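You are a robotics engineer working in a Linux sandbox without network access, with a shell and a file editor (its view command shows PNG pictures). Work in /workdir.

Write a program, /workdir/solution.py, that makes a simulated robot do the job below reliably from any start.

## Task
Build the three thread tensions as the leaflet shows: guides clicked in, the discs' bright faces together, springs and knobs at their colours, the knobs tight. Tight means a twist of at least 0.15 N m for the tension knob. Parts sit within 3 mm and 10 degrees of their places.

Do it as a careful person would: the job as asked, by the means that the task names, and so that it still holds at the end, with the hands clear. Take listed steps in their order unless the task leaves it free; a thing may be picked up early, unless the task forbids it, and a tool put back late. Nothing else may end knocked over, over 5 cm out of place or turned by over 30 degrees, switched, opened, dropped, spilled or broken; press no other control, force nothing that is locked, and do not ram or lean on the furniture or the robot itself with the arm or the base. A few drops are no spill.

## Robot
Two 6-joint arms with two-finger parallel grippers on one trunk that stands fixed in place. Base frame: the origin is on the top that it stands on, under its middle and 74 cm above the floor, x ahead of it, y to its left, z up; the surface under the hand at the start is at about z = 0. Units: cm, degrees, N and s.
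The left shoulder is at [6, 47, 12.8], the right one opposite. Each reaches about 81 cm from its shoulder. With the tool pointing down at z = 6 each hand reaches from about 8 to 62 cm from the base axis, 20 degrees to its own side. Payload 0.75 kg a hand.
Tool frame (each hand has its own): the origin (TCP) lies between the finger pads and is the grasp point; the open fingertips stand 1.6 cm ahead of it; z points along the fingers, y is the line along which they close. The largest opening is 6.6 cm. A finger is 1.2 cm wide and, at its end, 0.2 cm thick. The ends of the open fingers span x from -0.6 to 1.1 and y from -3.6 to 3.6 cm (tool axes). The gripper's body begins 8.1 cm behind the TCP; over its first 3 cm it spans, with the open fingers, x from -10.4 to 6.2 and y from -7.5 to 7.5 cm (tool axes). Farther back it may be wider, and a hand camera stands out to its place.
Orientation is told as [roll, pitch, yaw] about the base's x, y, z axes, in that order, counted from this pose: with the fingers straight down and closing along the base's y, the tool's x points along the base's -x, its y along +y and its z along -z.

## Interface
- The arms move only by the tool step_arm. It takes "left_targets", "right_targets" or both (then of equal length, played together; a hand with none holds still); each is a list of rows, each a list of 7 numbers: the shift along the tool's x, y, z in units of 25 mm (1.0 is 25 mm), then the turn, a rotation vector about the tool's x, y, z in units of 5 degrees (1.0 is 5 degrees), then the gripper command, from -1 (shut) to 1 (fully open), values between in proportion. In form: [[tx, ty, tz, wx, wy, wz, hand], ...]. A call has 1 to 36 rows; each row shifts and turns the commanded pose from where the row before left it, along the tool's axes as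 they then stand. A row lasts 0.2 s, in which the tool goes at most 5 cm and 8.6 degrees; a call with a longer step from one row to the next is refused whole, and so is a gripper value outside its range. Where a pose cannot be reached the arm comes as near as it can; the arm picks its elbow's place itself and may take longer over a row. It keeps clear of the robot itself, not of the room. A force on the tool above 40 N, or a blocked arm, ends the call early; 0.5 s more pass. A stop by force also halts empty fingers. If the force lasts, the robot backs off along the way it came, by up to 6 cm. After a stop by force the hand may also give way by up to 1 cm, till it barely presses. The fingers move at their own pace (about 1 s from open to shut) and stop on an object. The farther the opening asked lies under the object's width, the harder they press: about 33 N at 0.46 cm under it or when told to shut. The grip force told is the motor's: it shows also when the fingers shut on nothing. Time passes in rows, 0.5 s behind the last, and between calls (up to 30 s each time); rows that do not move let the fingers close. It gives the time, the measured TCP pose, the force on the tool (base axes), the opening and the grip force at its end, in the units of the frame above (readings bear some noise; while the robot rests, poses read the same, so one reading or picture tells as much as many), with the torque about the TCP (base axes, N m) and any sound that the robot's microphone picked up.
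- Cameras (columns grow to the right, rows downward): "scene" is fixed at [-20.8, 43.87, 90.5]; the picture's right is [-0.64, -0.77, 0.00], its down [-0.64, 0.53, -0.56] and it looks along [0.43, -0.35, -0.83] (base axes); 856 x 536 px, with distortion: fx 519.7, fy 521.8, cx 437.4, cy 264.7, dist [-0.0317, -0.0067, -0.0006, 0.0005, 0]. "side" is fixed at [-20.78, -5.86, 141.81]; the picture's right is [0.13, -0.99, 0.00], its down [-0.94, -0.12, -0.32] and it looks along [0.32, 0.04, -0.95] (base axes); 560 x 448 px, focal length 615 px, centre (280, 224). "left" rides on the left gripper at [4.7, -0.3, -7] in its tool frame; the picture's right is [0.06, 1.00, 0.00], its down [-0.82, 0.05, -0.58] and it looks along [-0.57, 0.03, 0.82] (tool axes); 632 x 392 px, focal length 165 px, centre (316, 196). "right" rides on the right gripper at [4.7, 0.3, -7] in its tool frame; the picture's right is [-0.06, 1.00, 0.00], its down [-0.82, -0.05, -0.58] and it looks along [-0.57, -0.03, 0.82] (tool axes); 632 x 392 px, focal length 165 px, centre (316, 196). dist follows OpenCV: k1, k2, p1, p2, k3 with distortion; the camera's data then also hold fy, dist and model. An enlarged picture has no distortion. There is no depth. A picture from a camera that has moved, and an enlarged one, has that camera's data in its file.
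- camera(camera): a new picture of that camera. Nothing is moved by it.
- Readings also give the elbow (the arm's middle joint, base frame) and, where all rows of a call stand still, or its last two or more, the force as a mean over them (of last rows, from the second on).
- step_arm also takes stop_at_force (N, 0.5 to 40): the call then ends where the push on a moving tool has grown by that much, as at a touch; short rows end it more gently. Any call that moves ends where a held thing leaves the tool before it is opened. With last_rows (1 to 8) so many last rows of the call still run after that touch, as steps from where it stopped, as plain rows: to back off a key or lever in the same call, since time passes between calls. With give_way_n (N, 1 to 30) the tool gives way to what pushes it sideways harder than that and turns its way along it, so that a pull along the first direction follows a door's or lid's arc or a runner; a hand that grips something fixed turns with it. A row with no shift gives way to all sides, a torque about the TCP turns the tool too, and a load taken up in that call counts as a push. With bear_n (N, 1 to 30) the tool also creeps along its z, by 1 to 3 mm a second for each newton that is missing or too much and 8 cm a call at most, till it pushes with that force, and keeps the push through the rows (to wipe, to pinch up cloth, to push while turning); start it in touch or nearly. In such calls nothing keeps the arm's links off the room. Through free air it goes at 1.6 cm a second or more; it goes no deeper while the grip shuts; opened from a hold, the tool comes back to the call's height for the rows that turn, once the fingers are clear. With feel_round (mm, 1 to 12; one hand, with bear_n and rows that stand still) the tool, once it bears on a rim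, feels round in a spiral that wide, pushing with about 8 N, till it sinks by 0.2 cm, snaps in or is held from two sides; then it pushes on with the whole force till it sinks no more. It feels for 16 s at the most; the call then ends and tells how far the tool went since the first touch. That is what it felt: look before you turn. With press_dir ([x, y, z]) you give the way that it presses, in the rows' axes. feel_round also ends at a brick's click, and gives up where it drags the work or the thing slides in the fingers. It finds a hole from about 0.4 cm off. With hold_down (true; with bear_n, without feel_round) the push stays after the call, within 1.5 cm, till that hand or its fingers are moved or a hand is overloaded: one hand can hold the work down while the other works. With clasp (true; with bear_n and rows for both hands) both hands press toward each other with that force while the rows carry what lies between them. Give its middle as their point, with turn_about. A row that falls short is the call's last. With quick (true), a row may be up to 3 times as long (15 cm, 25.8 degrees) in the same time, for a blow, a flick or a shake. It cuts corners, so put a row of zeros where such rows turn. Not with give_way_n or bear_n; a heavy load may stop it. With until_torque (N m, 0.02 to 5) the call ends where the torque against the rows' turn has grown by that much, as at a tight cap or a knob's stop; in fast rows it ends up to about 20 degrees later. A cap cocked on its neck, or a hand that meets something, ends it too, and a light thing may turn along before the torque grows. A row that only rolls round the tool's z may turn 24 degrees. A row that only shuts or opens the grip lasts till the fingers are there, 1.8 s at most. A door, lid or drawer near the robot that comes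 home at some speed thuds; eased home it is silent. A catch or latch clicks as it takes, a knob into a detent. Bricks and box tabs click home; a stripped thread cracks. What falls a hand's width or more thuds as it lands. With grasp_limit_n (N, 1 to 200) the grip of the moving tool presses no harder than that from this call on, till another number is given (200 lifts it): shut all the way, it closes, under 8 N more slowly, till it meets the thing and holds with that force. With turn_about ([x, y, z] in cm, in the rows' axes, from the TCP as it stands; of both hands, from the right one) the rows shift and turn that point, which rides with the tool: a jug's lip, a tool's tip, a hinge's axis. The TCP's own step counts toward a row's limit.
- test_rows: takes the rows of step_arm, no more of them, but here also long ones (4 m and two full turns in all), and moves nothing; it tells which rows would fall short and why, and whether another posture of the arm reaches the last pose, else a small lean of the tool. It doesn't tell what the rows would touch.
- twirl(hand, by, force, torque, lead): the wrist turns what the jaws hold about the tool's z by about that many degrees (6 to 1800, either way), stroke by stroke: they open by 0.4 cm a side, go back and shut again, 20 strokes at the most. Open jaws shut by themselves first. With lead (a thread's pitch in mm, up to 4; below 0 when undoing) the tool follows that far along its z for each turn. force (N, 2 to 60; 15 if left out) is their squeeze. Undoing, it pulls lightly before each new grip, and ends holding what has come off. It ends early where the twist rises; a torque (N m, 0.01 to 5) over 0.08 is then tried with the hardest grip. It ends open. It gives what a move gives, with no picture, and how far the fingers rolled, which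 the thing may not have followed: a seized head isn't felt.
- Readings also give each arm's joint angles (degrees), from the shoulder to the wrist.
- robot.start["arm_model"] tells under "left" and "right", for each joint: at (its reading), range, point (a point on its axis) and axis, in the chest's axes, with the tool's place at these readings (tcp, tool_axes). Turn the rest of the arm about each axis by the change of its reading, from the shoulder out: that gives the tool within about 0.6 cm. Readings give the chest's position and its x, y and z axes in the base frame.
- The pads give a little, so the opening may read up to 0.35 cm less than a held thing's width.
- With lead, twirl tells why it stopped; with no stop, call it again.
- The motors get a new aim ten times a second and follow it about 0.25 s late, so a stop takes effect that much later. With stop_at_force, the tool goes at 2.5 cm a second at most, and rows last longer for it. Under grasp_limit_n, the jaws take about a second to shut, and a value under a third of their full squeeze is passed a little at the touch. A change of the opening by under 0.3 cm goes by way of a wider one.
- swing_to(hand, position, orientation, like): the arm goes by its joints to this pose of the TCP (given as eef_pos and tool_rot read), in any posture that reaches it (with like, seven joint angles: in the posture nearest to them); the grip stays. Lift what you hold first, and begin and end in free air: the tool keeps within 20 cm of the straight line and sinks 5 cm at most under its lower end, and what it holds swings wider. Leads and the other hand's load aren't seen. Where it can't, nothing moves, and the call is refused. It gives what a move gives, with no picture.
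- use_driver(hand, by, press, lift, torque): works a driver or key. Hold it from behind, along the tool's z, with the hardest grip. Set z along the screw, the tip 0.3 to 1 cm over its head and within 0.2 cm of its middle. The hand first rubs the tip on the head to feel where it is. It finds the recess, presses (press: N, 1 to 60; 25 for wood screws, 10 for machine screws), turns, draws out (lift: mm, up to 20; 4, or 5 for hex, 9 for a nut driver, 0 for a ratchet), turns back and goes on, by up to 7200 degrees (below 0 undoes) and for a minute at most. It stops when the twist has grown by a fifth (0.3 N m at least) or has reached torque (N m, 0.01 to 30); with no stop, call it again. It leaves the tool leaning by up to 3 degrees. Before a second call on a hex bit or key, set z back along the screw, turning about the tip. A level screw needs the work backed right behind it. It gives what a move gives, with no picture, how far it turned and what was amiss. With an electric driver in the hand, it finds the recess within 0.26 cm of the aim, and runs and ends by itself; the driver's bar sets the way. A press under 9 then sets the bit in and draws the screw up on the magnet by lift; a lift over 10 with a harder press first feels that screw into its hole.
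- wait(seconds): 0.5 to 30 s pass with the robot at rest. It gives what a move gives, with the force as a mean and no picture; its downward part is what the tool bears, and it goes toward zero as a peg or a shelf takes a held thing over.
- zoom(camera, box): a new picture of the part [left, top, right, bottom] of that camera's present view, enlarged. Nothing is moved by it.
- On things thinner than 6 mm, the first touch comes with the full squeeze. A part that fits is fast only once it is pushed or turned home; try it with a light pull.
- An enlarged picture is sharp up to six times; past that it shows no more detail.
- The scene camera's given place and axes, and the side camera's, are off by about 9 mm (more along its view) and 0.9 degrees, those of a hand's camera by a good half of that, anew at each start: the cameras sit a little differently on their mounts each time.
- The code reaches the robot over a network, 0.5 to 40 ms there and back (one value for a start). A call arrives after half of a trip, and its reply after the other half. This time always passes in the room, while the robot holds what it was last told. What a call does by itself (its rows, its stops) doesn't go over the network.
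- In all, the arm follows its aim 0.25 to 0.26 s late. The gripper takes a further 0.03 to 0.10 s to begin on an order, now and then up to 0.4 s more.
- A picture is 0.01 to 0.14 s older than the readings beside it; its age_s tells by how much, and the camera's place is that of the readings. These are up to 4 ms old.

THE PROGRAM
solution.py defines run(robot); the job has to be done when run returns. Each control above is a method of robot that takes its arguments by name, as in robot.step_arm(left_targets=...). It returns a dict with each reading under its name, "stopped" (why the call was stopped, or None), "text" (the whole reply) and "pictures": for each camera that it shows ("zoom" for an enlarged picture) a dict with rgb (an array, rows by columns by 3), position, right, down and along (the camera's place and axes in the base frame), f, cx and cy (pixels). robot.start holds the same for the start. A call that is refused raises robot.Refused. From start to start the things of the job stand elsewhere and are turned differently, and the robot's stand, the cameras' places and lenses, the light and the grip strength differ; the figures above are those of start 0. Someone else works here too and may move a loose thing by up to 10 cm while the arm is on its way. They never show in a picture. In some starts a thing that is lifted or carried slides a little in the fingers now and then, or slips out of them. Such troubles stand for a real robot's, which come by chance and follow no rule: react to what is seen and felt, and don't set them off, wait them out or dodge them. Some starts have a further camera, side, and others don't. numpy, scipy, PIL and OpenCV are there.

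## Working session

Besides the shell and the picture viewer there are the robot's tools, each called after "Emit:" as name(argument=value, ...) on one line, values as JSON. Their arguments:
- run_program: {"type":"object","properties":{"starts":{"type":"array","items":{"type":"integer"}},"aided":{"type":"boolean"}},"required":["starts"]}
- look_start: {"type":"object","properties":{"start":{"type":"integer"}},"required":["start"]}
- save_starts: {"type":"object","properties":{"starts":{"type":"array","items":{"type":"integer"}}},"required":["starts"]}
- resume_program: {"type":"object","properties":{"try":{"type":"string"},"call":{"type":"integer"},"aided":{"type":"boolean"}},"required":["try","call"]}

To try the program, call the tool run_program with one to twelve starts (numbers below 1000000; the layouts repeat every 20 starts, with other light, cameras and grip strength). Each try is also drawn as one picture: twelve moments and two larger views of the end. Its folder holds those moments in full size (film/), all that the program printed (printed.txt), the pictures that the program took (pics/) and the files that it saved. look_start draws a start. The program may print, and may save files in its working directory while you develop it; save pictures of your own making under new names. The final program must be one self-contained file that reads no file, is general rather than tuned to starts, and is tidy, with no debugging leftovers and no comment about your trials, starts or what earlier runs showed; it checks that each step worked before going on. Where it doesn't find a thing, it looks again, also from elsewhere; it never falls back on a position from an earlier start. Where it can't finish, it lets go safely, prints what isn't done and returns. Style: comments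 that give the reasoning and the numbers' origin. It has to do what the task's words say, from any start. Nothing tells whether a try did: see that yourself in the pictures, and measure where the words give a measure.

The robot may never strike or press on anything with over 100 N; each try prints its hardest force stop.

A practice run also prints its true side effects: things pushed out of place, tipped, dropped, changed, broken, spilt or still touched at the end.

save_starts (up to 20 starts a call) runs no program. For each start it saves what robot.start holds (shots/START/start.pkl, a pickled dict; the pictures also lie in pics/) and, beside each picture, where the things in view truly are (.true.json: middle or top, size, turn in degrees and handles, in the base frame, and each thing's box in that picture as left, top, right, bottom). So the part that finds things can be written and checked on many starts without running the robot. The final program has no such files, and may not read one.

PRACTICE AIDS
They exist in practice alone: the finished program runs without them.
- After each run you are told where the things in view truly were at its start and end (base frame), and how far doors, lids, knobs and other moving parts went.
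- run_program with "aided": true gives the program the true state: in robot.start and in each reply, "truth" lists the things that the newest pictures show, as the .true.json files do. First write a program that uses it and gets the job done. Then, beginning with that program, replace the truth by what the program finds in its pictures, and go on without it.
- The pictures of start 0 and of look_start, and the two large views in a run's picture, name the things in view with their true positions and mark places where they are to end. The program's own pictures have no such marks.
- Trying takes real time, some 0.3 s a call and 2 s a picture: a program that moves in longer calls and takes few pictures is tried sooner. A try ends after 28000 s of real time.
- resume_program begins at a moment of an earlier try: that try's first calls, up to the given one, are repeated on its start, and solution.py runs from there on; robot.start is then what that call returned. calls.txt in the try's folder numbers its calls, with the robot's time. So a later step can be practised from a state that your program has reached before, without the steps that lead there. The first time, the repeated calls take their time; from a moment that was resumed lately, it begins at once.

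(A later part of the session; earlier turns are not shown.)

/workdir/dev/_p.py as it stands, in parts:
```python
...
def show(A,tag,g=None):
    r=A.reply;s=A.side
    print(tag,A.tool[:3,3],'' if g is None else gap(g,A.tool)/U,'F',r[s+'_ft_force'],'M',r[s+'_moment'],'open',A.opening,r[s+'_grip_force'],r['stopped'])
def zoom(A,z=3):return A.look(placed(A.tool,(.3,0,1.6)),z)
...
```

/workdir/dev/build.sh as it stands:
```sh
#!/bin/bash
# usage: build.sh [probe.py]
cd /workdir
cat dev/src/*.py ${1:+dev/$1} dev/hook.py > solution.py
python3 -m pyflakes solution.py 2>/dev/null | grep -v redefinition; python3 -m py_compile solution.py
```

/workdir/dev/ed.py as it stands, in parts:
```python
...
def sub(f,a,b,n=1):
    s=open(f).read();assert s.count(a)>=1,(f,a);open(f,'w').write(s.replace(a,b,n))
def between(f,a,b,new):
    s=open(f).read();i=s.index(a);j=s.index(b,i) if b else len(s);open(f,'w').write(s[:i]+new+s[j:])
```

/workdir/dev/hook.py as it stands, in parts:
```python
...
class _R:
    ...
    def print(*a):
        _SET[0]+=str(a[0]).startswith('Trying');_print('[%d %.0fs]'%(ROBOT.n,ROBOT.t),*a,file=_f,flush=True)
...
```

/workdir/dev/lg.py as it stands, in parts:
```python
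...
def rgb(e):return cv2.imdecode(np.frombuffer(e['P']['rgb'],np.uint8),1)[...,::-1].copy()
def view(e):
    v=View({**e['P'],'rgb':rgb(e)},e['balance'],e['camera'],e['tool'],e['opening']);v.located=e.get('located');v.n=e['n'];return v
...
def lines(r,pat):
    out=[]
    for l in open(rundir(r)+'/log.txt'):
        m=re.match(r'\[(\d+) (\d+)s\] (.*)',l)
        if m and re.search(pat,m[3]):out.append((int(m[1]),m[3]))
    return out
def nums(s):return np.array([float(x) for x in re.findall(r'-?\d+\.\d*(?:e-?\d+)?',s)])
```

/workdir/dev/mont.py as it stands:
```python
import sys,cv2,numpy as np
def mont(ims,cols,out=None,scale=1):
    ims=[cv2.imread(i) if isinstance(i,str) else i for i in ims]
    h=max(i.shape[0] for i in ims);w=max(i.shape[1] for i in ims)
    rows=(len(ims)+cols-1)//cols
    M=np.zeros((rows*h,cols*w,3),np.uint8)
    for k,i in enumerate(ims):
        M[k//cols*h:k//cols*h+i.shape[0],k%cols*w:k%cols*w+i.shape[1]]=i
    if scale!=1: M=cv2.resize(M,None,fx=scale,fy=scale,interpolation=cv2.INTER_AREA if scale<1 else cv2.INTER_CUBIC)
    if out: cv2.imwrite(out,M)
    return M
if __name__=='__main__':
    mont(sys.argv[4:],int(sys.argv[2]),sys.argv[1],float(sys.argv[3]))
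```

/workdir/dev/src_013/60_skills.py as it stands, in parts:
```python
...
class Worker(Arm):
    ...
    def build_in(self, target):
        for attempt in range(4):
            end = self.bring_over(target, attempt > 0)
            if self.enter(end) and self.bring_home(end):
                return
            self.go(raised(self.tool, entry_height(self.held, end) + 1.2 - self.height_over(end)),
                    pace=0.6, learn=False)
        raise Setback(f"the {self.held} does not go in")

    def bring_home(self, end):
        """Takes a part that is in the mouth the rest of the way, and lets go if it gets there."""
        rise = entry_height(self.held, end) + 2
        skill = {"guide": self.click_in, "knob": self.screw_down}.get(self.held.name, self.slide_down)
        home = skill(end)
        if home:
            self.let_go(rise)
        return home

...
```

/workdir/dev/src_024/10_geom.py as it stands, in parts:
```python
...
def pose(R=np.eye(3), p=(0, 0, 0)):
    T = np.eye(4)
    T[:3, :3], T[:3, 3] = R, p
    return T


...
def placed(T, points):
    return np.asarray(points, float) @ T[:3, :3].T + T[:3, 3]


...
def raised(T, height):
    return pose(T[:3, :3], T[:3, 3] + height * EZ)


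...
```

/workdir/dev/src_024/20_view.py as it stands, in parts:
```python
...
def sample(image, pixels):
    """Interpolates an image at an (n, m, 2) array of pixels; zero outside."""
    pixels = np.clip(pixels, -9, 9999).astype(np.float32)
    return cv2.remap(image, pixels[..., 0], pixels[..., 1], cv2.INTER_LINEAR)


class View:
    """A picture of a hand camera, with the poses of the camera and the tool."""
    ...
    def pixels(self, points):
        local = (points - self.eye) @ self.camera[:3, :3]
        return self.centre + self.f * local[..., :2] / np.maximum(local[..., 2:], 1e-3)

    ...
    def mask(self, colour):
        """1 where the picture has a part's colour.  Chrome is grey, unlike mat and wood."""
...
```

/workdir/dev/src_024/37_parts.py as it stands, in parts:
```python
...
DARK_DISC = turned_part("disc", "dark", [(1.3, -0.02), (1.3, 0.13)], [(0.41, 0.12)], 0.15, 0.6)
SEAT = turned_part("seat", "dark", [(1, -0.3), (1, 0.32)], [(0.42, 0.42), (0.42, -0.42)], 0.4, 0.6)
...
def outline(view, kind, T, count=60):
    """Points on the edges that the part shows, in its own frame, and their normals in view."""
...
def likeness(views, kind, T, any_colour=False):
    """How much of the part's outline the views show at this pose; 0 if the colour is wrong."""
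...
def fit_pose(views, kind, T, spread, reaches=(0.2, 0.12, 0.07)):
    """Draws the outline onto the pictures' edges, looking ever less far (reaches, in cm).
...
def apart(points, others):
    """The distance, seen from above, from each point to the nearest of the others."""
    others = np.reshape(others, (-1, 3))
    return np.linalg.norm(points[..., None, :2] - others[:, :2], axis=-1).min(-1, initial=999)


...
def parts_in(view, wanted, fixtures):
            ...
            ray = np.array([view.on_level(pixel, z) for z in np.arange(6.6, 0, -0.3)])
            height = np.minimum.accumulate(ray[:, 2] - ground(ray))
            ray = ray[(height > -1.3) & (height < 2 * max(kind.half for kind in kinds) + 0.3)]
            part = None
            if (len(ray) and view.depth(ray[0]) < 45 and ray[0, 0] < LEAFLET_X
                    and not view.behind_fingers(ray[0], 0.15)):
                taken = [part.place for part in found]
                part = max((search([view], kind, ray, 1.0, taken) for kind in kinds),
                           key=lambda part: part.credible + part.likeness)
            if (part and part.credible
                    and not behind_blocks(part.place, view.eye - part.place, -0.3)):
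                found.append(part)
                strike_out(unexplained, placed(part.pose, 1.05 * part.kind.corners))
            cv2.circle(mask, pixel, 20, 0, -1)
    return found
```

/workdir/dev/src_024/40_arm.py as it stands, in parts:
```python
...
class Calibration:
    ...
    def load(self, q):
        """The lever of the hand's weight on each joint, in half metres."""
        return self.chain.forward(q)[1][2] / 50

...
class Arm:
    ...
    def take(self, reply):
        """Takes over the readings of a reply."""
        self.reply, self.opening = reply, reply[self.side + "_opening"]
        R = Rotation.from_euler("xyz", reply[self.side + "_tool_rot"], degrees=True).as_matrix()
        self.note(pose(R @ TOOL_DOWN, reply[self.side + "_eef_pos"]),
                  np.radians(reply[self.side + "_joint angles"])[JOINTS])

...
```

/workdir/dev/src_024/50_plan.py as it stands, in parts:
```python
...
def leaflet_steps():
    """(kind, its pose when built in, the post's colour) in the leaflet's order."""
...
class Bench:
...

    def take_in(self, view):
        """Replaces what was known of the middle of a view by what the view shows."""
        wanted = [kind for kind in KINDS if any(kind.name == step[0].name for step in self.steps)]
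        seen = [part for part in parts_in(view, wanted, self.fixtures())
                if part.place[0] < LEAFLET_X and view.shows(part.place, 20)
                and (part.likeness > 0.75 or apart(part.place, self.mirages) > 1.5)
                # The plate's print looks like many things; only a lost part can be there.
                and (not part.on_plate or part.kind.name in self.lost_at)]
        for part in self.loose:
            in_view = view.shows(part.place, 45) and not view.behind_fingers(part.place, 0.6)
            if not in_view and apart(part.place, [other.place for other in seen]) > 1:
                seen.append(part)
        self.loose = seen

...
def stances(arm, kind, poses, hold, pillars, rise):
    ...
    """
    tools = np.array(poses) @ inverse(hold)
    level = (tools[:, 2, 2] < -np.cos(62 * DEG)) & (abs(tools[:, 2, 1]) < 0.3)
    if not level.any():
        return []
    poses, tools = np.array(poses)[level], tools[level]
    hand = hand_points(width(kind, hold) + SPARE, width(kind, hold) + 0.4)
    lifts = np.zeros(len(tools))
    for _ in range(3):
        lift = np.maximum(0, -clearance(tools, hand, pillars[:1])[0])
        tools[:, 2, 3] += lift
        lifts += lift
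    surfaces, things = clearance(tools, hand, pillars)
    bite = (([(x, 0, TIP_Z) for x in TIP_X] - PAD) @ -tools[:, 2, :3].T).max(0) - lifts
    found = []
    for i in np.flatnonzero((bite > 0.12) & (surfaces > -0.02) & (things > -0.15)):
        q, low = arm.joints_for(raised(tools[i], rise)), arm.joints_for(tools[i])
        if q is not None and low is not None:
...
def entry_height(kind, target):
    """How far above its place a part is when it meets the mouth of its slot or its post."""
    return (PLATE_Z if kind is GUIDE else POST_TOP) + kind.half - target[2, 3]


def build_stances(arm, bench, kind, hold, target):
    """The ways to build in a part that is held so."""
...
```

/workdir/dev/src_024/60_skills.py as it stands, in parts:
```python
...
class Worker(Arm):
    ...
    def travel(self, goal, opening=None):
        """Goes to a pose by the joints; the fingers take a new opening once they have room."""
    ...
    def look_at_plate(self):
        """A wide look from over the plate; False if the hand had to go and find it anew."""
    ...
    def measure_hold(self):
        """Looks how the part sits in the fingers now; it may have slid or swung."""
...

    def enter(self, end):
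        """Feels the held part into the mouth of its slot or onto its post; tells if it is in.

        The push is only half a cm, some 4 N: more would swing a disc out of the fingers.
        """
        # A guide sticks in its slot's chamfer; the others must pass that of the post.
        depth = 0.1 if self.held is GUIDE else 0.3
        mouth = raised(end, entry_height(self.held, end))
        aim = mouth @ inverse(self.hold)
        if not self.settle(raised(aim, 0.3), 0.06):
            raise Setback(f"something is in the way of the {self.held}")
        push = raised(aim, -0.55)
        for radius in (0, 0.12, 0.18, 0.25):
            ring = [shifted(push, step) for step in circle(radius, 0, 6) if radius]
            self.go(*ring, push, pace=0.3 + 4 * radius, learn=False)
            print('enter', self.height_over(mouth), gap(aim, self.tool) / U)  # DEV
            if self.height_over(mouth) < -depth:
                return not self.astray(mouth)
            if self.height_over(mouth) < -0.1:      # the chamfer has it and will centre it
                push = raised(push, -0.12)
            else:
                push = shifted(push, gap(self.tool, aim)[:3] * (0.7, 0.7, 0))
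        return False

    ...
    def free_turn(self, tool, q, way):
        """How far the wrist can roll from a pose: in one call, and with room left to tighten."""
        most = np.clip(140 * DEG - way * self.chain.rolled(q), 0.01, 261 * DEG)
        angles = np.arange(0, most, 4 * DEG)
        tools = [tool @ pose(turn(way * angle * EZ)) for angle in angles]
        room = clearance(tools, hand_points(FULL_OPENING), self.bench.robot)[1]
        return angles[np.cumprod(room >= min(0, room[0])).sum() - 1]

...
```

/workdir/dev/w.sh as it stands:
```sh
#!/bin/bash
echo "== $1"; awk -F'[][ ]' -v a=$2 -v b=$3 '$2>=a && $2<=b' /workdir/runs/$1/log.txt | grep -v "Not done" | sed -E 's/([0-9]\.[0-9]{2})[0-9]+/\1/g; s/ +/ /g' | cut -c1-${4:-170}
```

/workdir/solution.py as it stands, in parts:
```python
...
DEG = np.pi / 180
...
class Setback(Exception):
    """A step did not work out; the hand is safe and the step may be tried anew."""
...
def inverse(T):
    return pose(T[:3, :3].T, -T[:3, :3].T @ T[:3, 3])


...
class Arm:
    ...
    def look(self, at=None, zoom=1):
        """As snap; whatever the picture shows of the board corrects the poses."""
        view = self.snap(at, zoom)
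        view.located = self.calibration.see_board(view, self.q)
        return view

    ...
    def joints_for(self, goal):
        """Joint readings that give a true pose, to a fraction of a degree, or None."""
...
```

```bash
cat /tmp/bash_jobs.1000/324cf233c1f0/stdout /tmp/bash_jobs.1000/324cf233c1f0/stderr; nproc; top -bn1 | head -15
```

```text
[(('bright disc', False), 3), (('bright disc', True), 134), (('bright guide', False), 154), (('bright guide', True), 5), (('dark disc', False), 2), (('dark disc', True), 230), (('dark seat', False), 2), (('dark seat', True), 123), (('green knob', False), 84), (('green spring', True), 43), (('red knob', False), 75), (('red spring', True), 48), (('yellow knob', False), 59), (('yellow spring', False), 2), (('yellow spring', True), 45)]
[(('bright disc', False), 7), (('bright disc', True), 3), (('bright guide', False), 1), (('dark disc', False), 5), (('dark disc', True), 7), (('dark seat', True), 31)]
import os
os.chdir('/workdir/dev/src')
def sub(f,a,b,n=1):
    s=open(f).read();assert s.count(a)>=1,(f,a);open(f,'w').write(s.replace(a,b,n))
def between(f,a,b,new):
    s=open(f).read();i=s.index(a);j=s.index(b,i) if b else len(s);open(f,'w').write(s[:i]+new+s[j:])


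real	11m53.413s
user	23m12.616s
sys	0m3.960s
2
top - 23:37:27 up 12:16,  0 users,  load average: 6.04, 5.87, 4.37
Tasks: 88 total, 7 running, 81 sleep, 0 d-sleep, 0 stopped, 0 zombie
%Cpu(s): 97.8 us,  2.2 sy,  0.0 ni,  0.0 id,  0.0 wa,  0.0 hi,  0.0 si,  0.0 st 
MiB Mem :   3984.8 total,   1429.2 free,   2497.7 used,    313.4 buff/cache     
MiB Swap:      0.0 total,      0.0 free,      0.0 used.   1487.1 avail Mem 

  PID USER      PR  NI    VIRT    RES    SHR S  %CPU  %MEM     TIME+ COMMAND
 8637 agent     20   0 1277404 896052  19448 R  37.1  22.0   2:37.40 python3.13
 8636 agent     20   0 1273532 892180  19448 R  32.4  21.9   2:37.62 python3.13
 8638 agent     20   0 1269660 888308  19448 R  32.4  21.8   2:38.38 python3.13
 8639 agent     20   0 1275468 894116  19448 R  32.4  21.9   2:37.81 python3.13
 8640 agent     20   0 1278372 897020  19448 R  32.4  22.0   2:38.25 python3.13
 8641 agent     20   0 1260044 878692  19448 R  32.4  21.5   2:37.93 python3.13
 8812 agent     20   0    8484   5608   3348 R   4.6   0.1   0:00.01 top
    1 root      10 -10   67676  14508  10068 S   0.0   0.4   3:33.72 process_a+
```

```bash
tail -2 /tmp/bash_jobs.1000/324cf233c1f0/stdout; cd /workdir/dev; cat > t_diff.py <<'EOF'
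import pickle,sys,numpy as np
O,N=(pickle.load(open(f,'rb')) for f in sys.argv[1:3])
def has(p,P):return any(q[0]==p[0] and np.abs(np.subtract(q[1],p[1])).max()<.5 for q in P)
for k in O:
    a=[p for p in O[k] if not has(p,N[k])];b=[p for p in N[k] if not has(p,O[k])]
    if a or b:print(k,'-',a,'+',b)
print('strays');
for k in N:
    for p in N[k]:
        if not p[3] and p[0].split()[1] in('disc','seat','spring'):print(k,p)
EOF
python3 t_diff.py s_old.pkl s_new.pkl; cat t_built.py
```

```text
[(('bright disc', False), 3), (('bright disc', True), 134), (('bright guide', False), 154), (('bright guide', True), 5), (('dark disc', False), 2), (('dark disc', True), 230), (('dark seat', False), 2), (('dark seat', True), 123), (('green knob', False), 84), (('green spring', True), 43), (('red knob', False), 75), (('red spring', True), 48), (('yellow knob', False), 59), (('yellow spring', False), 2), (('yellow spring', True), 45)]
[(('bright disc', False), 1), (('bright disc', True), 3), (('dark disc', False), 5), (('dark disc', True), 22), (('dark seat', True), 37)]
('201', 220) - [] + [('dark disc', [3.0, 15.8, 2.2], 0.82, True)]
('201', 222) - [] + [('dark disc', [2.8, 16.0, 2.3], 0.74, True)]
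('201', 224) - [('bright guide', [2.6, 15.3, 2.7], 0.41, False)] + [('dark disc', [3.1, 15.6, 2.2], 0.77, True)]
('201', 226) - [] + [('dark disc', [2.8, 16.0, 2.3], 0.79, True)]
('201', 228) - [('bright disc', [9.6, 27.7, 1.7], 0.79, False), ('bright disc', [9.6, 21.9, 1.9], 0.77, False), ('bright disc', [9.6, 16.2, 1.9], 0.78, False)] + [('dark disc', [9.6, 16.2, 1.9], 0.79, False), ('dark seat', [9.4, 22.0, 2.5], 0.84, True), ('dark seat', [9.4, 27.6, 2.5], 0.88, True)]
('201', 249) - [] + [('dark disc', [3.2, 27.6, 2.2], 0.77, True)]
('201', 251) - [] + [('dark disc', [2.7, 21.7, 2.3], 0.77, True), ('dark disc', [2.8, 15.9, 2.3], 0.77, True), ('dark disc', [2.7, 27.5, 2.3], 0.76, True)]
('201', 253) - [('bright disc', [9.7, 21.9, 1.8], 0.78, False)] + [('dark seat', [9.5, 21.8, 2.5], 0.9, True)]
('201', 255) - [] + [('dark disc', [2.9, 21.7, 2.3], 0.82, True)]
('201', 284) - [('dark disc', [9.6, 16.0, 2.1], 0.71, False), ('bright disc', [9.7, 27.5, 1.9], 0.73, False), ('bright disc', [9.6, 21.7, 2.0], 0.75, False)] + [('dark seat', [9.5, 27.5, 2.5], 0.79, True), ('dark disc', [2.9, 21.7, 2.3], 0.69, True), ('dark seat', [9.4, 21.7, 2.5], 0.78, True), ('dark seat', [9.4, 16.0, 2.5], 0.75, True)]
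('201', 286) - [] + [('dark disc', [2.8, 21.8, 2.3], 0.9, True)]
('201', 291) - [] + [('dark disc', [2.9, 21.7, 2.3], 0.79, True), ('dark disc', [2.9, 15.9, 2.2], 0.76, True)]
('201', 300) - [] + [('dark disc', [2.7, 15.9, 2.2], 0.79, True)]
('201', 330) - [] + [('dark disc', [2.8, 21.8, 2.2], 0.91, True)]
strays
('018_start5', 39) ('yellow spring', [3.1, -33.8, 0.7], 0.5, False)
('018_start56', 38) ('yellow spring', [1.6, -36.7, 0.7], 0.45, False)
('018_start56', 38) ('bright disc', [3.0, -38.3, 0.7], 0.61, False)
('019_start11', 24) ('dark seat', [3.5, 15.8, 1.7], 0.7, False)
('020_start8', 66) ('bright disc', [7.6, 0.9, 2.1], 0.85, False)
('020_start8', 66) ('bright disc', [7.7, 4.8, 2.1], 0.85, False)
('021_start101', 24) ('dark seat', [3.5, 15.8, 1.7], 0.71, False)
('021_start107', 22) ('dark disc', [3.2, 27.8, 1.5], 0.94, False)
('023_start115', 22) ('dark disc', [3.3, 27.8, 1.4], 0.92, False)
('201', 228) ('dark disc', [9.6, 16.2, 1.9], 0.79, False)
('201', 251) ('dark disc', [9.4, 21.6, 1.9], 0.77, False)
('201', 255) ('dark disc', [-15.9, 42.0, 0.6], 0.72, False)
('201', 286) ('dark disc', [9.5, 15.9, 1.9], 0.79, False)
('201', 288) ('bright disc', [9.4, 22.1, 1.9], 0.75, False)
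('201', 330) ('dark disc', [9.6, 15.9, 1.8], 0.79, False)
from lg import *
ims=[]
for r in sorted(sum([glob.glob('/workdir/runs/%s*'%a) for a in sys.argv[1:]],[])):
    r=r.split('/')[-1];L=load(r);row=[]
    for n,l in lines(r,r'^built\? bright guide'):
        v=view(L[n]);target=min([s[1] for s in leaflet_steps()[:3]],key=lambda T:np.linalg.norm(v.pixels(T[:3,3])-v.size/2))
        def f(sp,re):
            P=[fit_pose([v],GUIDE,raised(target,h),sp,re) for h in np.arange(0,.82,.2)];m=[likeness([v],GUIDE,T) for T in P];return max(m),P[np.argmax(m)]
        a,A=f((0.04,0.04,0.08,0.01,0.01,0.02),(0.12,0.07));b,B=f((0.1,0.1,0.08,0.01,0.01,0.02),(.2,0.12,0.07))
        row.append('%.2f/%.2f%s'%(a,b,'' if v.located else '?'))
        if .3<a<.56:ims.append(lab(crop(dots(draw(v,GUIDE,target),v.pixels(BOARD_EDGES[:,:3]),(0,255,255)),v.pixels(target[:3,3]),130,1.4),'%s %d'%(r[-2:],n)))
    print(r,*row)
sheet(ims,4,1)
```

```bash
cd /workdir/dev; cat > t_sheen4.py <<'EOF'
from lg import *
def mk(d):
    v=View.__new__(View);v.__dict__.update(d);v.rgb=v.rgb.astype(np.float32);v.layers={};return v
def filled(v,kind,T):
    points,_=outline(v,kind,T);inside=placed(T,points*np.linspace(.5,.9,5)[:,None,None]);return sample(v.mask(kind.colour),v.pixels(inside)).mean()
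B={d['n']:mk(d) for d in pickle.load(open('v201.pkl','rb'))}
for n,y in((228,16),(251,21.8),(286,16),(288,21.8),(330,16)):
    v=B[n];T=fit_pose([v],SEAT,pose(p=(9.3,y,2.5)),(0.3, 0.3, 0.02, 0.01, 0.01, 0.3));print(n,T[:3,3],'%.2f %.2f'%(likeness([v],SEAT,T,True),filled(v,SEAT,T)))
S=leaflet_steps();R={}
for d in sorted(glob.glob('/workdir/runs/023_*')):
    r=os.path.basename(d);L=load(r)
    for have,i,ask in(('bright disc',6,DARK_DISC),('dark disc',6,DARK_DISC),('dark disc',9,SEAT),('dark seat',9,SEAT)):
        for n,l in lines(r,r'^built\? '+have):
            v=view(L[n]);target=min([s[1] for s in S[i:i+3]],key=lambda T:np.linalg.norm(v.pixels(T[:3,3])-v.size/2))
            P=[fit_pose([v],ask,raised(target,h),(0.04,0.04,0.08,0.01,0.01,0.02),(0.12,0.07)) for h in(0,.2,.4)]
            R.setdefault((have,str(ask)),[]).append([max(likeness([v],ask,T) for T in P),max(filled(v,ask,T) for T in P)])
for k,a in R.items():print(k,len(a),np.percentile(a,[0,50,100],axis=0).T.tolist())
EOF
python3 t_sheen4.py
```

```text
228 [ 9.35 16.17  2.5 ] 0.64 0.83
251 [ 9.25 21.74  2.5 ] 0.74 0.90
286 [ 9.31 15.97  2.5 ] 0.78 0.90
288 [ 9.26 21.82  2.5 ] 0.91 0.36
330 [ 9.29 16.09  2.5 ] 0.77 0.90
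('bright disc', 'dark disc') 36 [[0.0, 0.0, 0.0], [0.0, 0.04038887470960617, 0.2886485457420349]]
('dark disc', 'dark disc') 36 [[0.7767882304857011, 0.8171480322251438, 0.8521591946001704], [0.8018685579299927, 0.8706798255443573, 0.9522271752357483]]
('dark disc', 'dark seat') 36 [[0.029051977055058038, 0.12051902941200704, 0.20603680527710075], [0.6912946701049805, 0.8078599274158478, 0.9092633724212646]]
('dark seat', 'dark seat') 36 [[0.6109853830871018, 0.6516050433657897, 0.7072688158352495], [0.8234542608261108, 0.8662625551223755, 0.9530078172683716]]
```

```bash
cd /workdir && python3 - <<'EOF'
import sys;sys.path.insert(0,'/workdir/dev')
from ed import *
sub('37_parts.py','''                           key=lambda part: part.credible + part.likeness)''','''                           key=lambda part: part.credible + part.likeness + 0.2 * part.at_home)''')
between('60_skills.py','''        for _ in range(3):
            options = build_stances(''','''    def enter(self, end):''','''        for attempt in range(4):
            options = build_stances(self, self.bench, self.held, self.hold, target)
            if not options:
                break
            if self.held.name == "knob":
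                options.sort(key=lambda way: -self.free_turn(way[2], self.joints_for(way[2]), 1))
            end = options[0][1]
            spin = inverse(target) @ end
            self.travel(raised(end, entry_height(self.held, end) + 1.2) @ inverse(self.hold))
            if attempt:     # the plate is known by now, however little of it the fingers leave
                self.look()
            if (attempt or self.look_at_plate()) and self.measure_hold() < 5 * DEG:
                return target @ spin
        raise Setback(f"the {self.held} sits askew in the fingers")

''')
sub('50_plan.py','''                and (part.likeness > 0.75 or apart(part.place, self.mirages) > 1.5)
''','''                and (part.likeness > 0.75 or apart(part.place, self.mirages) > 1.5)
                and not (part.kind.colour == "dark" and self.on_robot(part.place))
''')
sub('50_plan.py','''    def take_in(self, view):''','''    def on_robot(self, point):
        """Whether a point is over the robot, whose black corners can pass for dark parts."""
        return any(apart(point, (x, y, 0)) < radius for x, y, radius, _ in self.robot)

    def take_in(self, view):''')
EOF
bash dev/build.sh; sed -i 's/^# ---- development logging.*/DEV_T=290\n&/' solution.py
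```

```text
(no output)
```

Emit:
run_program(starts=[216,213], aided=true)

```text
start 216: the program ran to its end; ended at 295 s after 147 calls; force stops 0; side effects: tp guide red is still touched; picture: runs/025_start216/film.png
truly, at the start (base frame, cm): tension disc middle [26.5, 21.5, 2.3], turned -90.0 degrees; tension disc middle [33.0, 21.5, 2.3], turned -90.0 degrees; spring seat middle [39.5, 21.5, 2.5], turned -90.0 degrees; tension spring middle [39.5, -16.3, 2.9], turned -90.0 degrees; tension disc middle [26.5, 27.3, 2.3], turned -90.0 degrees; tension disc middle [33.0, 27.3, 2.3], turned -90.0 degrees; spring seat middle [39.5, 27.3, 2.5], turned -90.0 degrees; tension spring middle [39.5, -22.1, 2.9], turned -90.0 degrees; tension disc middle [26.5, 33.1, 2.3], turned -90.0 degrees; tension disc middle [33.0, 33.1, 2.3], turned -90.0 degrees; spring seat middle [39.5, 33.1, 2.5], turned -90.0 degrees; tension spring middle [39.5, -10.5, 2.9], turned -90.0 degrees; tension knob middle [32.5, -31.9, 1.1], turned -99.0 degrees; thread guide middle [22.6, -11.9, 2.8], turned -135.0 degrees; tension knob middle [32.5, -10.5, 2.4], turned -90.0 degrees; thread guide middle [19.7, -19.9, 1.5], turned 165.0 degrees
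truly, at the end (base frame, cm): tension disc middle [26.5, 21.5, 2.3], turned -90.0 degrees; tension disc middle [33.0, 21.5, 2.3], turned -90.0 degrees; spring seat middle [39.5, 21.5, 2.5], turned -90.0 degrees; tension spring middle [39.5, -16.3, 2.9], turned -90.0 degrees; tension disc middle [26.5, 27.3, 2.3], turned -90.0 degrees; tension disc middle [33.0, 27.3, 2.3], turned -90.0 degrees; spring seat middle [39.5, 27.3, 2.5], turned -90.0 degrees; tension spring middle [39.5, -22.1, 2.9], turned -90.0 degrees; tension disc middle [26.5, 33.1, 2.3], turned -90.0 degrees; tension disc middle [33.0, 33.1, 2.3], turned -90.0 degrees; spring seat middle [39.5, 33.1, 2.5], turned -90.0 degrees; tension spring middle [39.5, -10.5, 2.9], turned -90.0 degrees; tension knob middle [32.5, -31.9, 1.1], turned -99.0 degrees; thread guide middle [34.0, 12.5, 4.5], turned -91.0 degrees; tension knob middle [32.5, -10.5, 2.4], turned -90.0 degrees; thread guide middle [34.0, 5.5, 4.5], turned 90.0 degrees
attempt or self.look_at_plate()) and self.measure_hold() < 5 * DEG:
                   ~~~~~~~~~~~~~~~~~~^^
  File "solution.py", line 1558, in look_at_plate
    view = self.snap()
  File "solution.py", line 2048, in new
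    pre=self.q.copy();r=old(self,*a,**k);after(self,r,pre,a,k);return r
                        ~~~^^^^^^^^^^^^^
  File "solution.py", line 1052, in snap
    picture = self.robot.camera(camera=self.side)["pictures"][self.side]
              ~~~~~~~~~~~~~~~~~^^^^^^^^^^^^^^^^^^
  File "solution.py", line 2055, in g
    if s.t>DEV_T or _SET[0]>DEV_SETBACKS:raise RuntimeError('dev cap')
                                         ^^^^^^^^^^^^^^^^^^^^^^^^^^^^^
RuntimeError: dev cap

start 213: the program ran to its end; ended at 291 s after 138 calls; force stops 0; side effects: none; picture: runs/025_start213/film.png
truly, at the start (base frame, cm): tension disc middle [11.5, 21.5, 2.3], turned -90.0 degrees; tension disc middle [18.0, 21.5, 2.3], turned -90.0 degrees; spring seat middle [24.5, 21.5, 2.5], turned -90.0 degrees; tension spring middle [24.5, -16.3, 2.9], turned -90.0 degrees; tension disc middle [11.5, 27.3, 2.3], turned -90.0 degrees; tension disc middle [18.0, 27.3, 2.3], turned -90.0 degrees; spring seat middle [24.5, 27.3, 2.5], turned -90.0 degrees; tension spring middle [24.5, -22.1, 2.9], turned -90.0 degrees; tension disc middle [11.5, 33.1, 2.3], turned -90.0 degrees; tension disc middle [18.0, 33.1, 2.3], turned -90.0 degrees; spring seat middle [24.5, 33.1, 2.5], turned -90.0 degrees; tension spring middle [24.5, -10.5, 2.9], turned -90.0 degrees; tension knob middle [17.5, -22.1, 2.4], turned -90.0 degrees; thread guide middle [1.1, -10.3, 1.5], turned 142.0 degrees; tension knob middle [17.2, -9.7, 2.4], turned 83.0 degrees; thread guide middle [6.3, -14.1, 1.5], turned 66.0 degrees
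truly, at the end (base frame, cm): tension disc middle [11.5, 21.5, 2.3], turned -90.0 degrees; tension disc middle [18.0, 21.5, 2.3], turned -90.0 degrees; spring seat middle [24.5, 21.5, 2.5], turned -90.0 degrees; tension spring middle [24.5, -16.3, 2.9], turned -90.0 degrees; tension disc middle [11.5, 27.3, 2.3], turned -90.0 degrees; tension disc middle [18.0, 27.3, 2.3], turned -90.0 degrees; spring seat middle [24.5, 27.3, 2.5], turned -90.0 degrees; tension spring middle [24.5, -22.1, 2.9], turned -90.0 degrees; tension disc middle [11.5, 33.1, 2.3], turned -90.0 degrees; tension disc middle [18.0, 33.1, 2.3], turned -90.0 degrees; spring seat middle [24.5, 33.1, 2.5], turned -90.0 degrees; tension spring middle [24.5, -10.5, 2.9], turned -90.0 degrees; tension knob middle [17.5, -22.1, 2.4], turned -90.0 degrees; thread guide middle [19.0, 12.5, 4.5], turned 90.0 degrees; tension knob middle [17.2, -9.7, 2.4], turned 83.0 degrees; thread guide middle [19.0, 5.5, 4.5], turned 90.0 degrees
pre=self.q.copy();r=old(self,*a,**k);after(self,r,pre,a,k);return r
                        ~~~^^^^^^^^^^^^^
  File "solution.py", line 1068, in look
    view = self.snap(at, zoom)
  File "solution.py", line 2048, in new
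    pre=self.q.copy();r=old(self,*a,**k);after(self,r,pre,a,k);return r
                        ~~~^^^^^^^^^^^^^
  File "solution.py", line 1052, in snap
    picture = self.robot.camera(camera=self.side)["pictures"][self.side]
              ~~~~~~~~~~~~~~~~~^^^^^^^^^^^^^^^^^^
  File "solution.py", line 2055, in g
    if s.t>DEV_T or _SET[0]>DEV_SETBACKS:raise RuntimeError('dev cap')
                                         ^^^^^^^^^^^^^^^^^^^^^^^^^^^^^
RuntimeError: dev cap
```

```bash
cd /workdir && sed -n 2,22p runs/025_start216/log.txt | cut -c1-170; echo; sed -n 2,30p runs/025_start213/log.txt | cut -c1-170; bash dev/w.sh 025_start216 50 59
```

```text
[44 103s] inspected bright guide [ -7.52 -17.36   2.75] 0.5285872749408698 [ -7.58 -17.41   2.77] 0.5685171875508008
[44 103s] plan bright guide [ -7.58 -17.41   2.77] [-0.    0.01  1.  ] 0.5685171875508008 left [-0.36 -0.35 -0.86] None
[50 125s] hover bright guide [-0.08 -0.02 -0.    0.35  0.22  1.6 ] 0.652197349788677
[56 133s] at grip [-0.04  0.01  0.01  0.17 -0.05 -0.05]
[57 134s] gripped 0.68 0.5 [-0.02  0.02 -0.    0.24 -0.12  0.05]
[58 135s] Trying again: the fingers missed the bright guide.
[63 144s] built? bright guide [-0.08 -0.01  0.03  0.09  0.08]
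[66 149s] built? bright guide [0.08 0.09 0.15 0.13 0.06]
[72 160s] inspected bright guide [ -7.58 -17.41   2.77] 0 [ -7.53 -17.4    2.75] 0.5374998471544781
[72 160s] plan bright guide [ -7.53 -17.4    2.75] [-0.01  0.01  1.  ] 0.5374998471544781 right [ 0.32  0.38 -0.87] None
[77 179s] hover bright guide [ 0.07  0.05 -0.    0.2   0.01 -5.78] 0.7692346425566592
[79 182s] at grip [ 0.01 -0.08 -0.06 -0.12  0.01 -0.07]
[80 183s] gripped 0.49 0.5 [ 0.04 -0.03 -0.02  0.14 -0.15 -0.01]
[85 194s] hold [0.61 0.   1.69] [ 0.    0.   -0.    0.37  0.18 -0.48] 0.622270531370627
[85 194s] slid [-0.04  0.    0.06  0.73  2.39 -0.56] 0.6234934013583299
[87 198s] enter -0.3721973324855412 [ 0.03  0.05 -0.37  0.14  0.02 -0.03]
[88 200s] pressed 0.0005613404292894586 True
[94 207s] built? bright guide [0.11 0.24 0.29 0.6  0.64]
[100 219s] inspected bright guide [-10.4  -25.43   1.45] 0.6294358395528679 [-10.49 -25.4    1.45] 0.5718338773069004
[100 219s] plan bright guide [-10.49 -25.4    1.45] [0. 0. 1.] 0.5718338773069004 right [-0.17  0.04 -0.98] None
[103 222s] hover bright guide [-0.07  0.02 -0.    0.05  0.11 -0.35] 0.6334062444681852

[45 113s] inspected bright guide [-14.02 -15.72   1.45] 0.6434822509484655 [-14.1  -15.78   1.46] 0.5130724760410236
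[45 113s] plan bright guide [-14.1  -15.78   1.46] [ 0. -0.  1.] 0.5130724760410236 right [-0.14  0.11 -0.98] None
[49 124s] hover bright guide [ 0.08 -0.   -0.    0.23  0.07 -0.23] 0.6704741427776817
[52 128s] at grip [-0.    0.09 -0.01  0.23  0.15  0.13]
[53 129s] gripped 0.5 0.5 [ 0.06  0.05 -0.03  0.26 -0.13  0.2 ]
[58 140s] hold [ 0.19 -0.    1.76] [ 0.06 -0.01 -0.   -0.11  0.7  -0.12] 0.4337537448164045
[58 140s] slid [-0.31  0.    0.35 -0.32 -3.8   0.03] 0.8093202196666514
[67 151s] enter -0.3170334677755875 [-0.01  0.07 -0.32  0.29  0.05 -0.1 ]
[68 155s] pressed 0.013034472856658041 True
[75 166s] built? bright guide [0.13 0.18 0.35 0.52 0.51]
[82 187s] inspected bright guide [ -8.77 -19.54   1.45] 0.543365538440693 [ -8.85 -19.6    1.47] 0.5723408424046914
[82 187s] plan bright guide [ -8.85 -19.6    1.47] [-0.  0.  1.] 0.5723408424046914 right [ 0.08  0.15 -0.99] None
[85 193s] hover bright guide [-0.01  0.06 -0.    0.15 -0.51  0.4 ] 0.6617086362798723
[88 197s] at grip [ 0.05  0.07  0.01  0.03 -0.17 -0.22]
[89 198s] gripped 0.46 0.5 [ 0.01  0.01 -0.02 -0.15 -0.08 -0.12]
[93 207s] hold [0.4  0.   1.77] [ 0.05 -0.02  0.   -0.36  0.6   0.25] 0.6995063103997923
[93 207s] slid [-0.37 -0.    0.41  0.2  -9.69  0.06] 0.7814033731854173
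[99 215s] enter -0.31013227154304523 [-0.    0.01 -0.31  0.26  0.05 -0.12]
[100 217s] pressed 0.010194476480327452 True
[106 223s] built? bright guide [0.36 0.44 0.55 0.7  0.7 ]
[112 237s] inspected bright guide [ -5.56 -29.7    2.75] 0.39732977903543554 [ -5.91 -29.47   2.76] 0.5835037335290987
[112 237s] plan bright guide [ -5.91 -29.47   2.76] [ 0. -0.  1.] 0.5835037335290987 right [-0.17  0.04 -0.98] None
[115 240s] hover bright guide [-0.04 -0.05 -0.   -0.47  0.22  3.83] 0.6663256320856972
[120 247s] at grip [ 0.07  0.01  0.21  0.38 -0.37  0.11]
[121 248s] gripped 0.47 0.5 [ 0.01 -0.05  0.2   0.11 -0.21  0.06]
[125 256s] hold [ 0.41 -0.    1.99] [-0.02 -0.01 -0.    0.1   0.24  0.16] 0.692608287701017
[125 256s] slid [-0.29 -0.01  0.21 -0.6  -9.09  0.15] 0.7829104509694707
[129 262s] enter -0.17919923107760916 [ 0.07  0.11 -0.18  0.3  -0.23 -0.02]
[130 269s] pressed -0.10638970890272148 True
== 025_start216
[50 125s] hover bright guide [-0.08 -0.02 -0. 0.35 0.22 1.6 ] 0.65
[56 133s] at grip [-0.04 0.01 0.01 0.17 -0.05 -0.05]
[57 134s] gripped 0.68 0.5 [-0.02 0.02 -0. 0.24 -0.12 0.05]
[58 135s] Trying again: the fingers missed the bright guide.
```

```bash
cd /workdir/dev && python3 - <<'EOF'
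from lg import *
L=load('025_start216')
for n in (56,57,58,79,80):
    r=L[n]['r'];s='left' if n<60 else 'right';print(n,r['t'],r[s+'_opening'],r[s+'_grip_force'],r['text'][:160].replace('\n',' | '))
for d in sorted(glob.glob('/workdir/runs/02[13]_*')):
    r=os.path.basename(d)
    print(r[-3:],[ '%.2f'%(nums(l)[0]-nums(l)[1]) for n,l in lines(r,'^gripped') if abs(nums(l)[0]-nums(l)[1]+.06)>.12],end=';')
EOF
```

```text
56 133.0 1.75 0.0 t: 133.0 | left_eef_pos: [22.79, -11.53, 4.53] | left_tool_rot: [-2.3, -29.9, -132.0] | left_ft_force: [-2.8, 6.6, -1.2] | left_moment: [-0.08, 0.04, -0.08] | left_openin
57 133.9 0.68 24.9 t: 133.9 | left_eef_pos: [22.81, -11.52, 4.52] | left_tool_rot: [-2.3, -29.8, -131.9] | left_ft_force: [-2.0, 4.7, -0.6] | left_mean force: [-2.48, 5.11, -0.03] | left_mo
58 134.8 1.77 0.2 t: 134.8 | left_eef_pos: [22.84, -11.59, 4.54] | left_tool_rot: [-2.0, -30.0, -132.1] | left_ft_force: [3.0, -5.3, 0.0] | left_mean force: [0.51, -1.85, 0.63] | left_mome
79 182.1 1.76 0.1 t: 182.1 | left_eef_pos: [23.59, 46.79, 26.04] | left_tool_rot: [0.4, 0.2, 2.5] | left_ft_force: [-0.3, 0.9, 0.4] | left_moment: [-0.03, 0.0, -0.1] | left_opening: 6.58 | l
80 183.2 0.49 25.6 t: 183.2 | left_eef_pos: [23.59, 46.79, 26.04] | left_tool_rot: [0.4, 0.2, 2.5] | left_ft_force: [-0.7, -0.3, -0.2] | left_mean force: [-0.21, 0.54, -0.31] | left_moment:
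100 [];101 [];102 ['-0.21', '-0.18'];103 ['-0.18'];104 [];105 [];106 [];107 [];108 [];109 [];110 [];111 [];112 [];113 [];114 [];115 [];116 [];117 [];118 [];119 [];121 [];124 ['-0.19'];129 [];131 [];
```

```bash
cd /workdir && bash dev/build.sh
```

```text
(no output)
```

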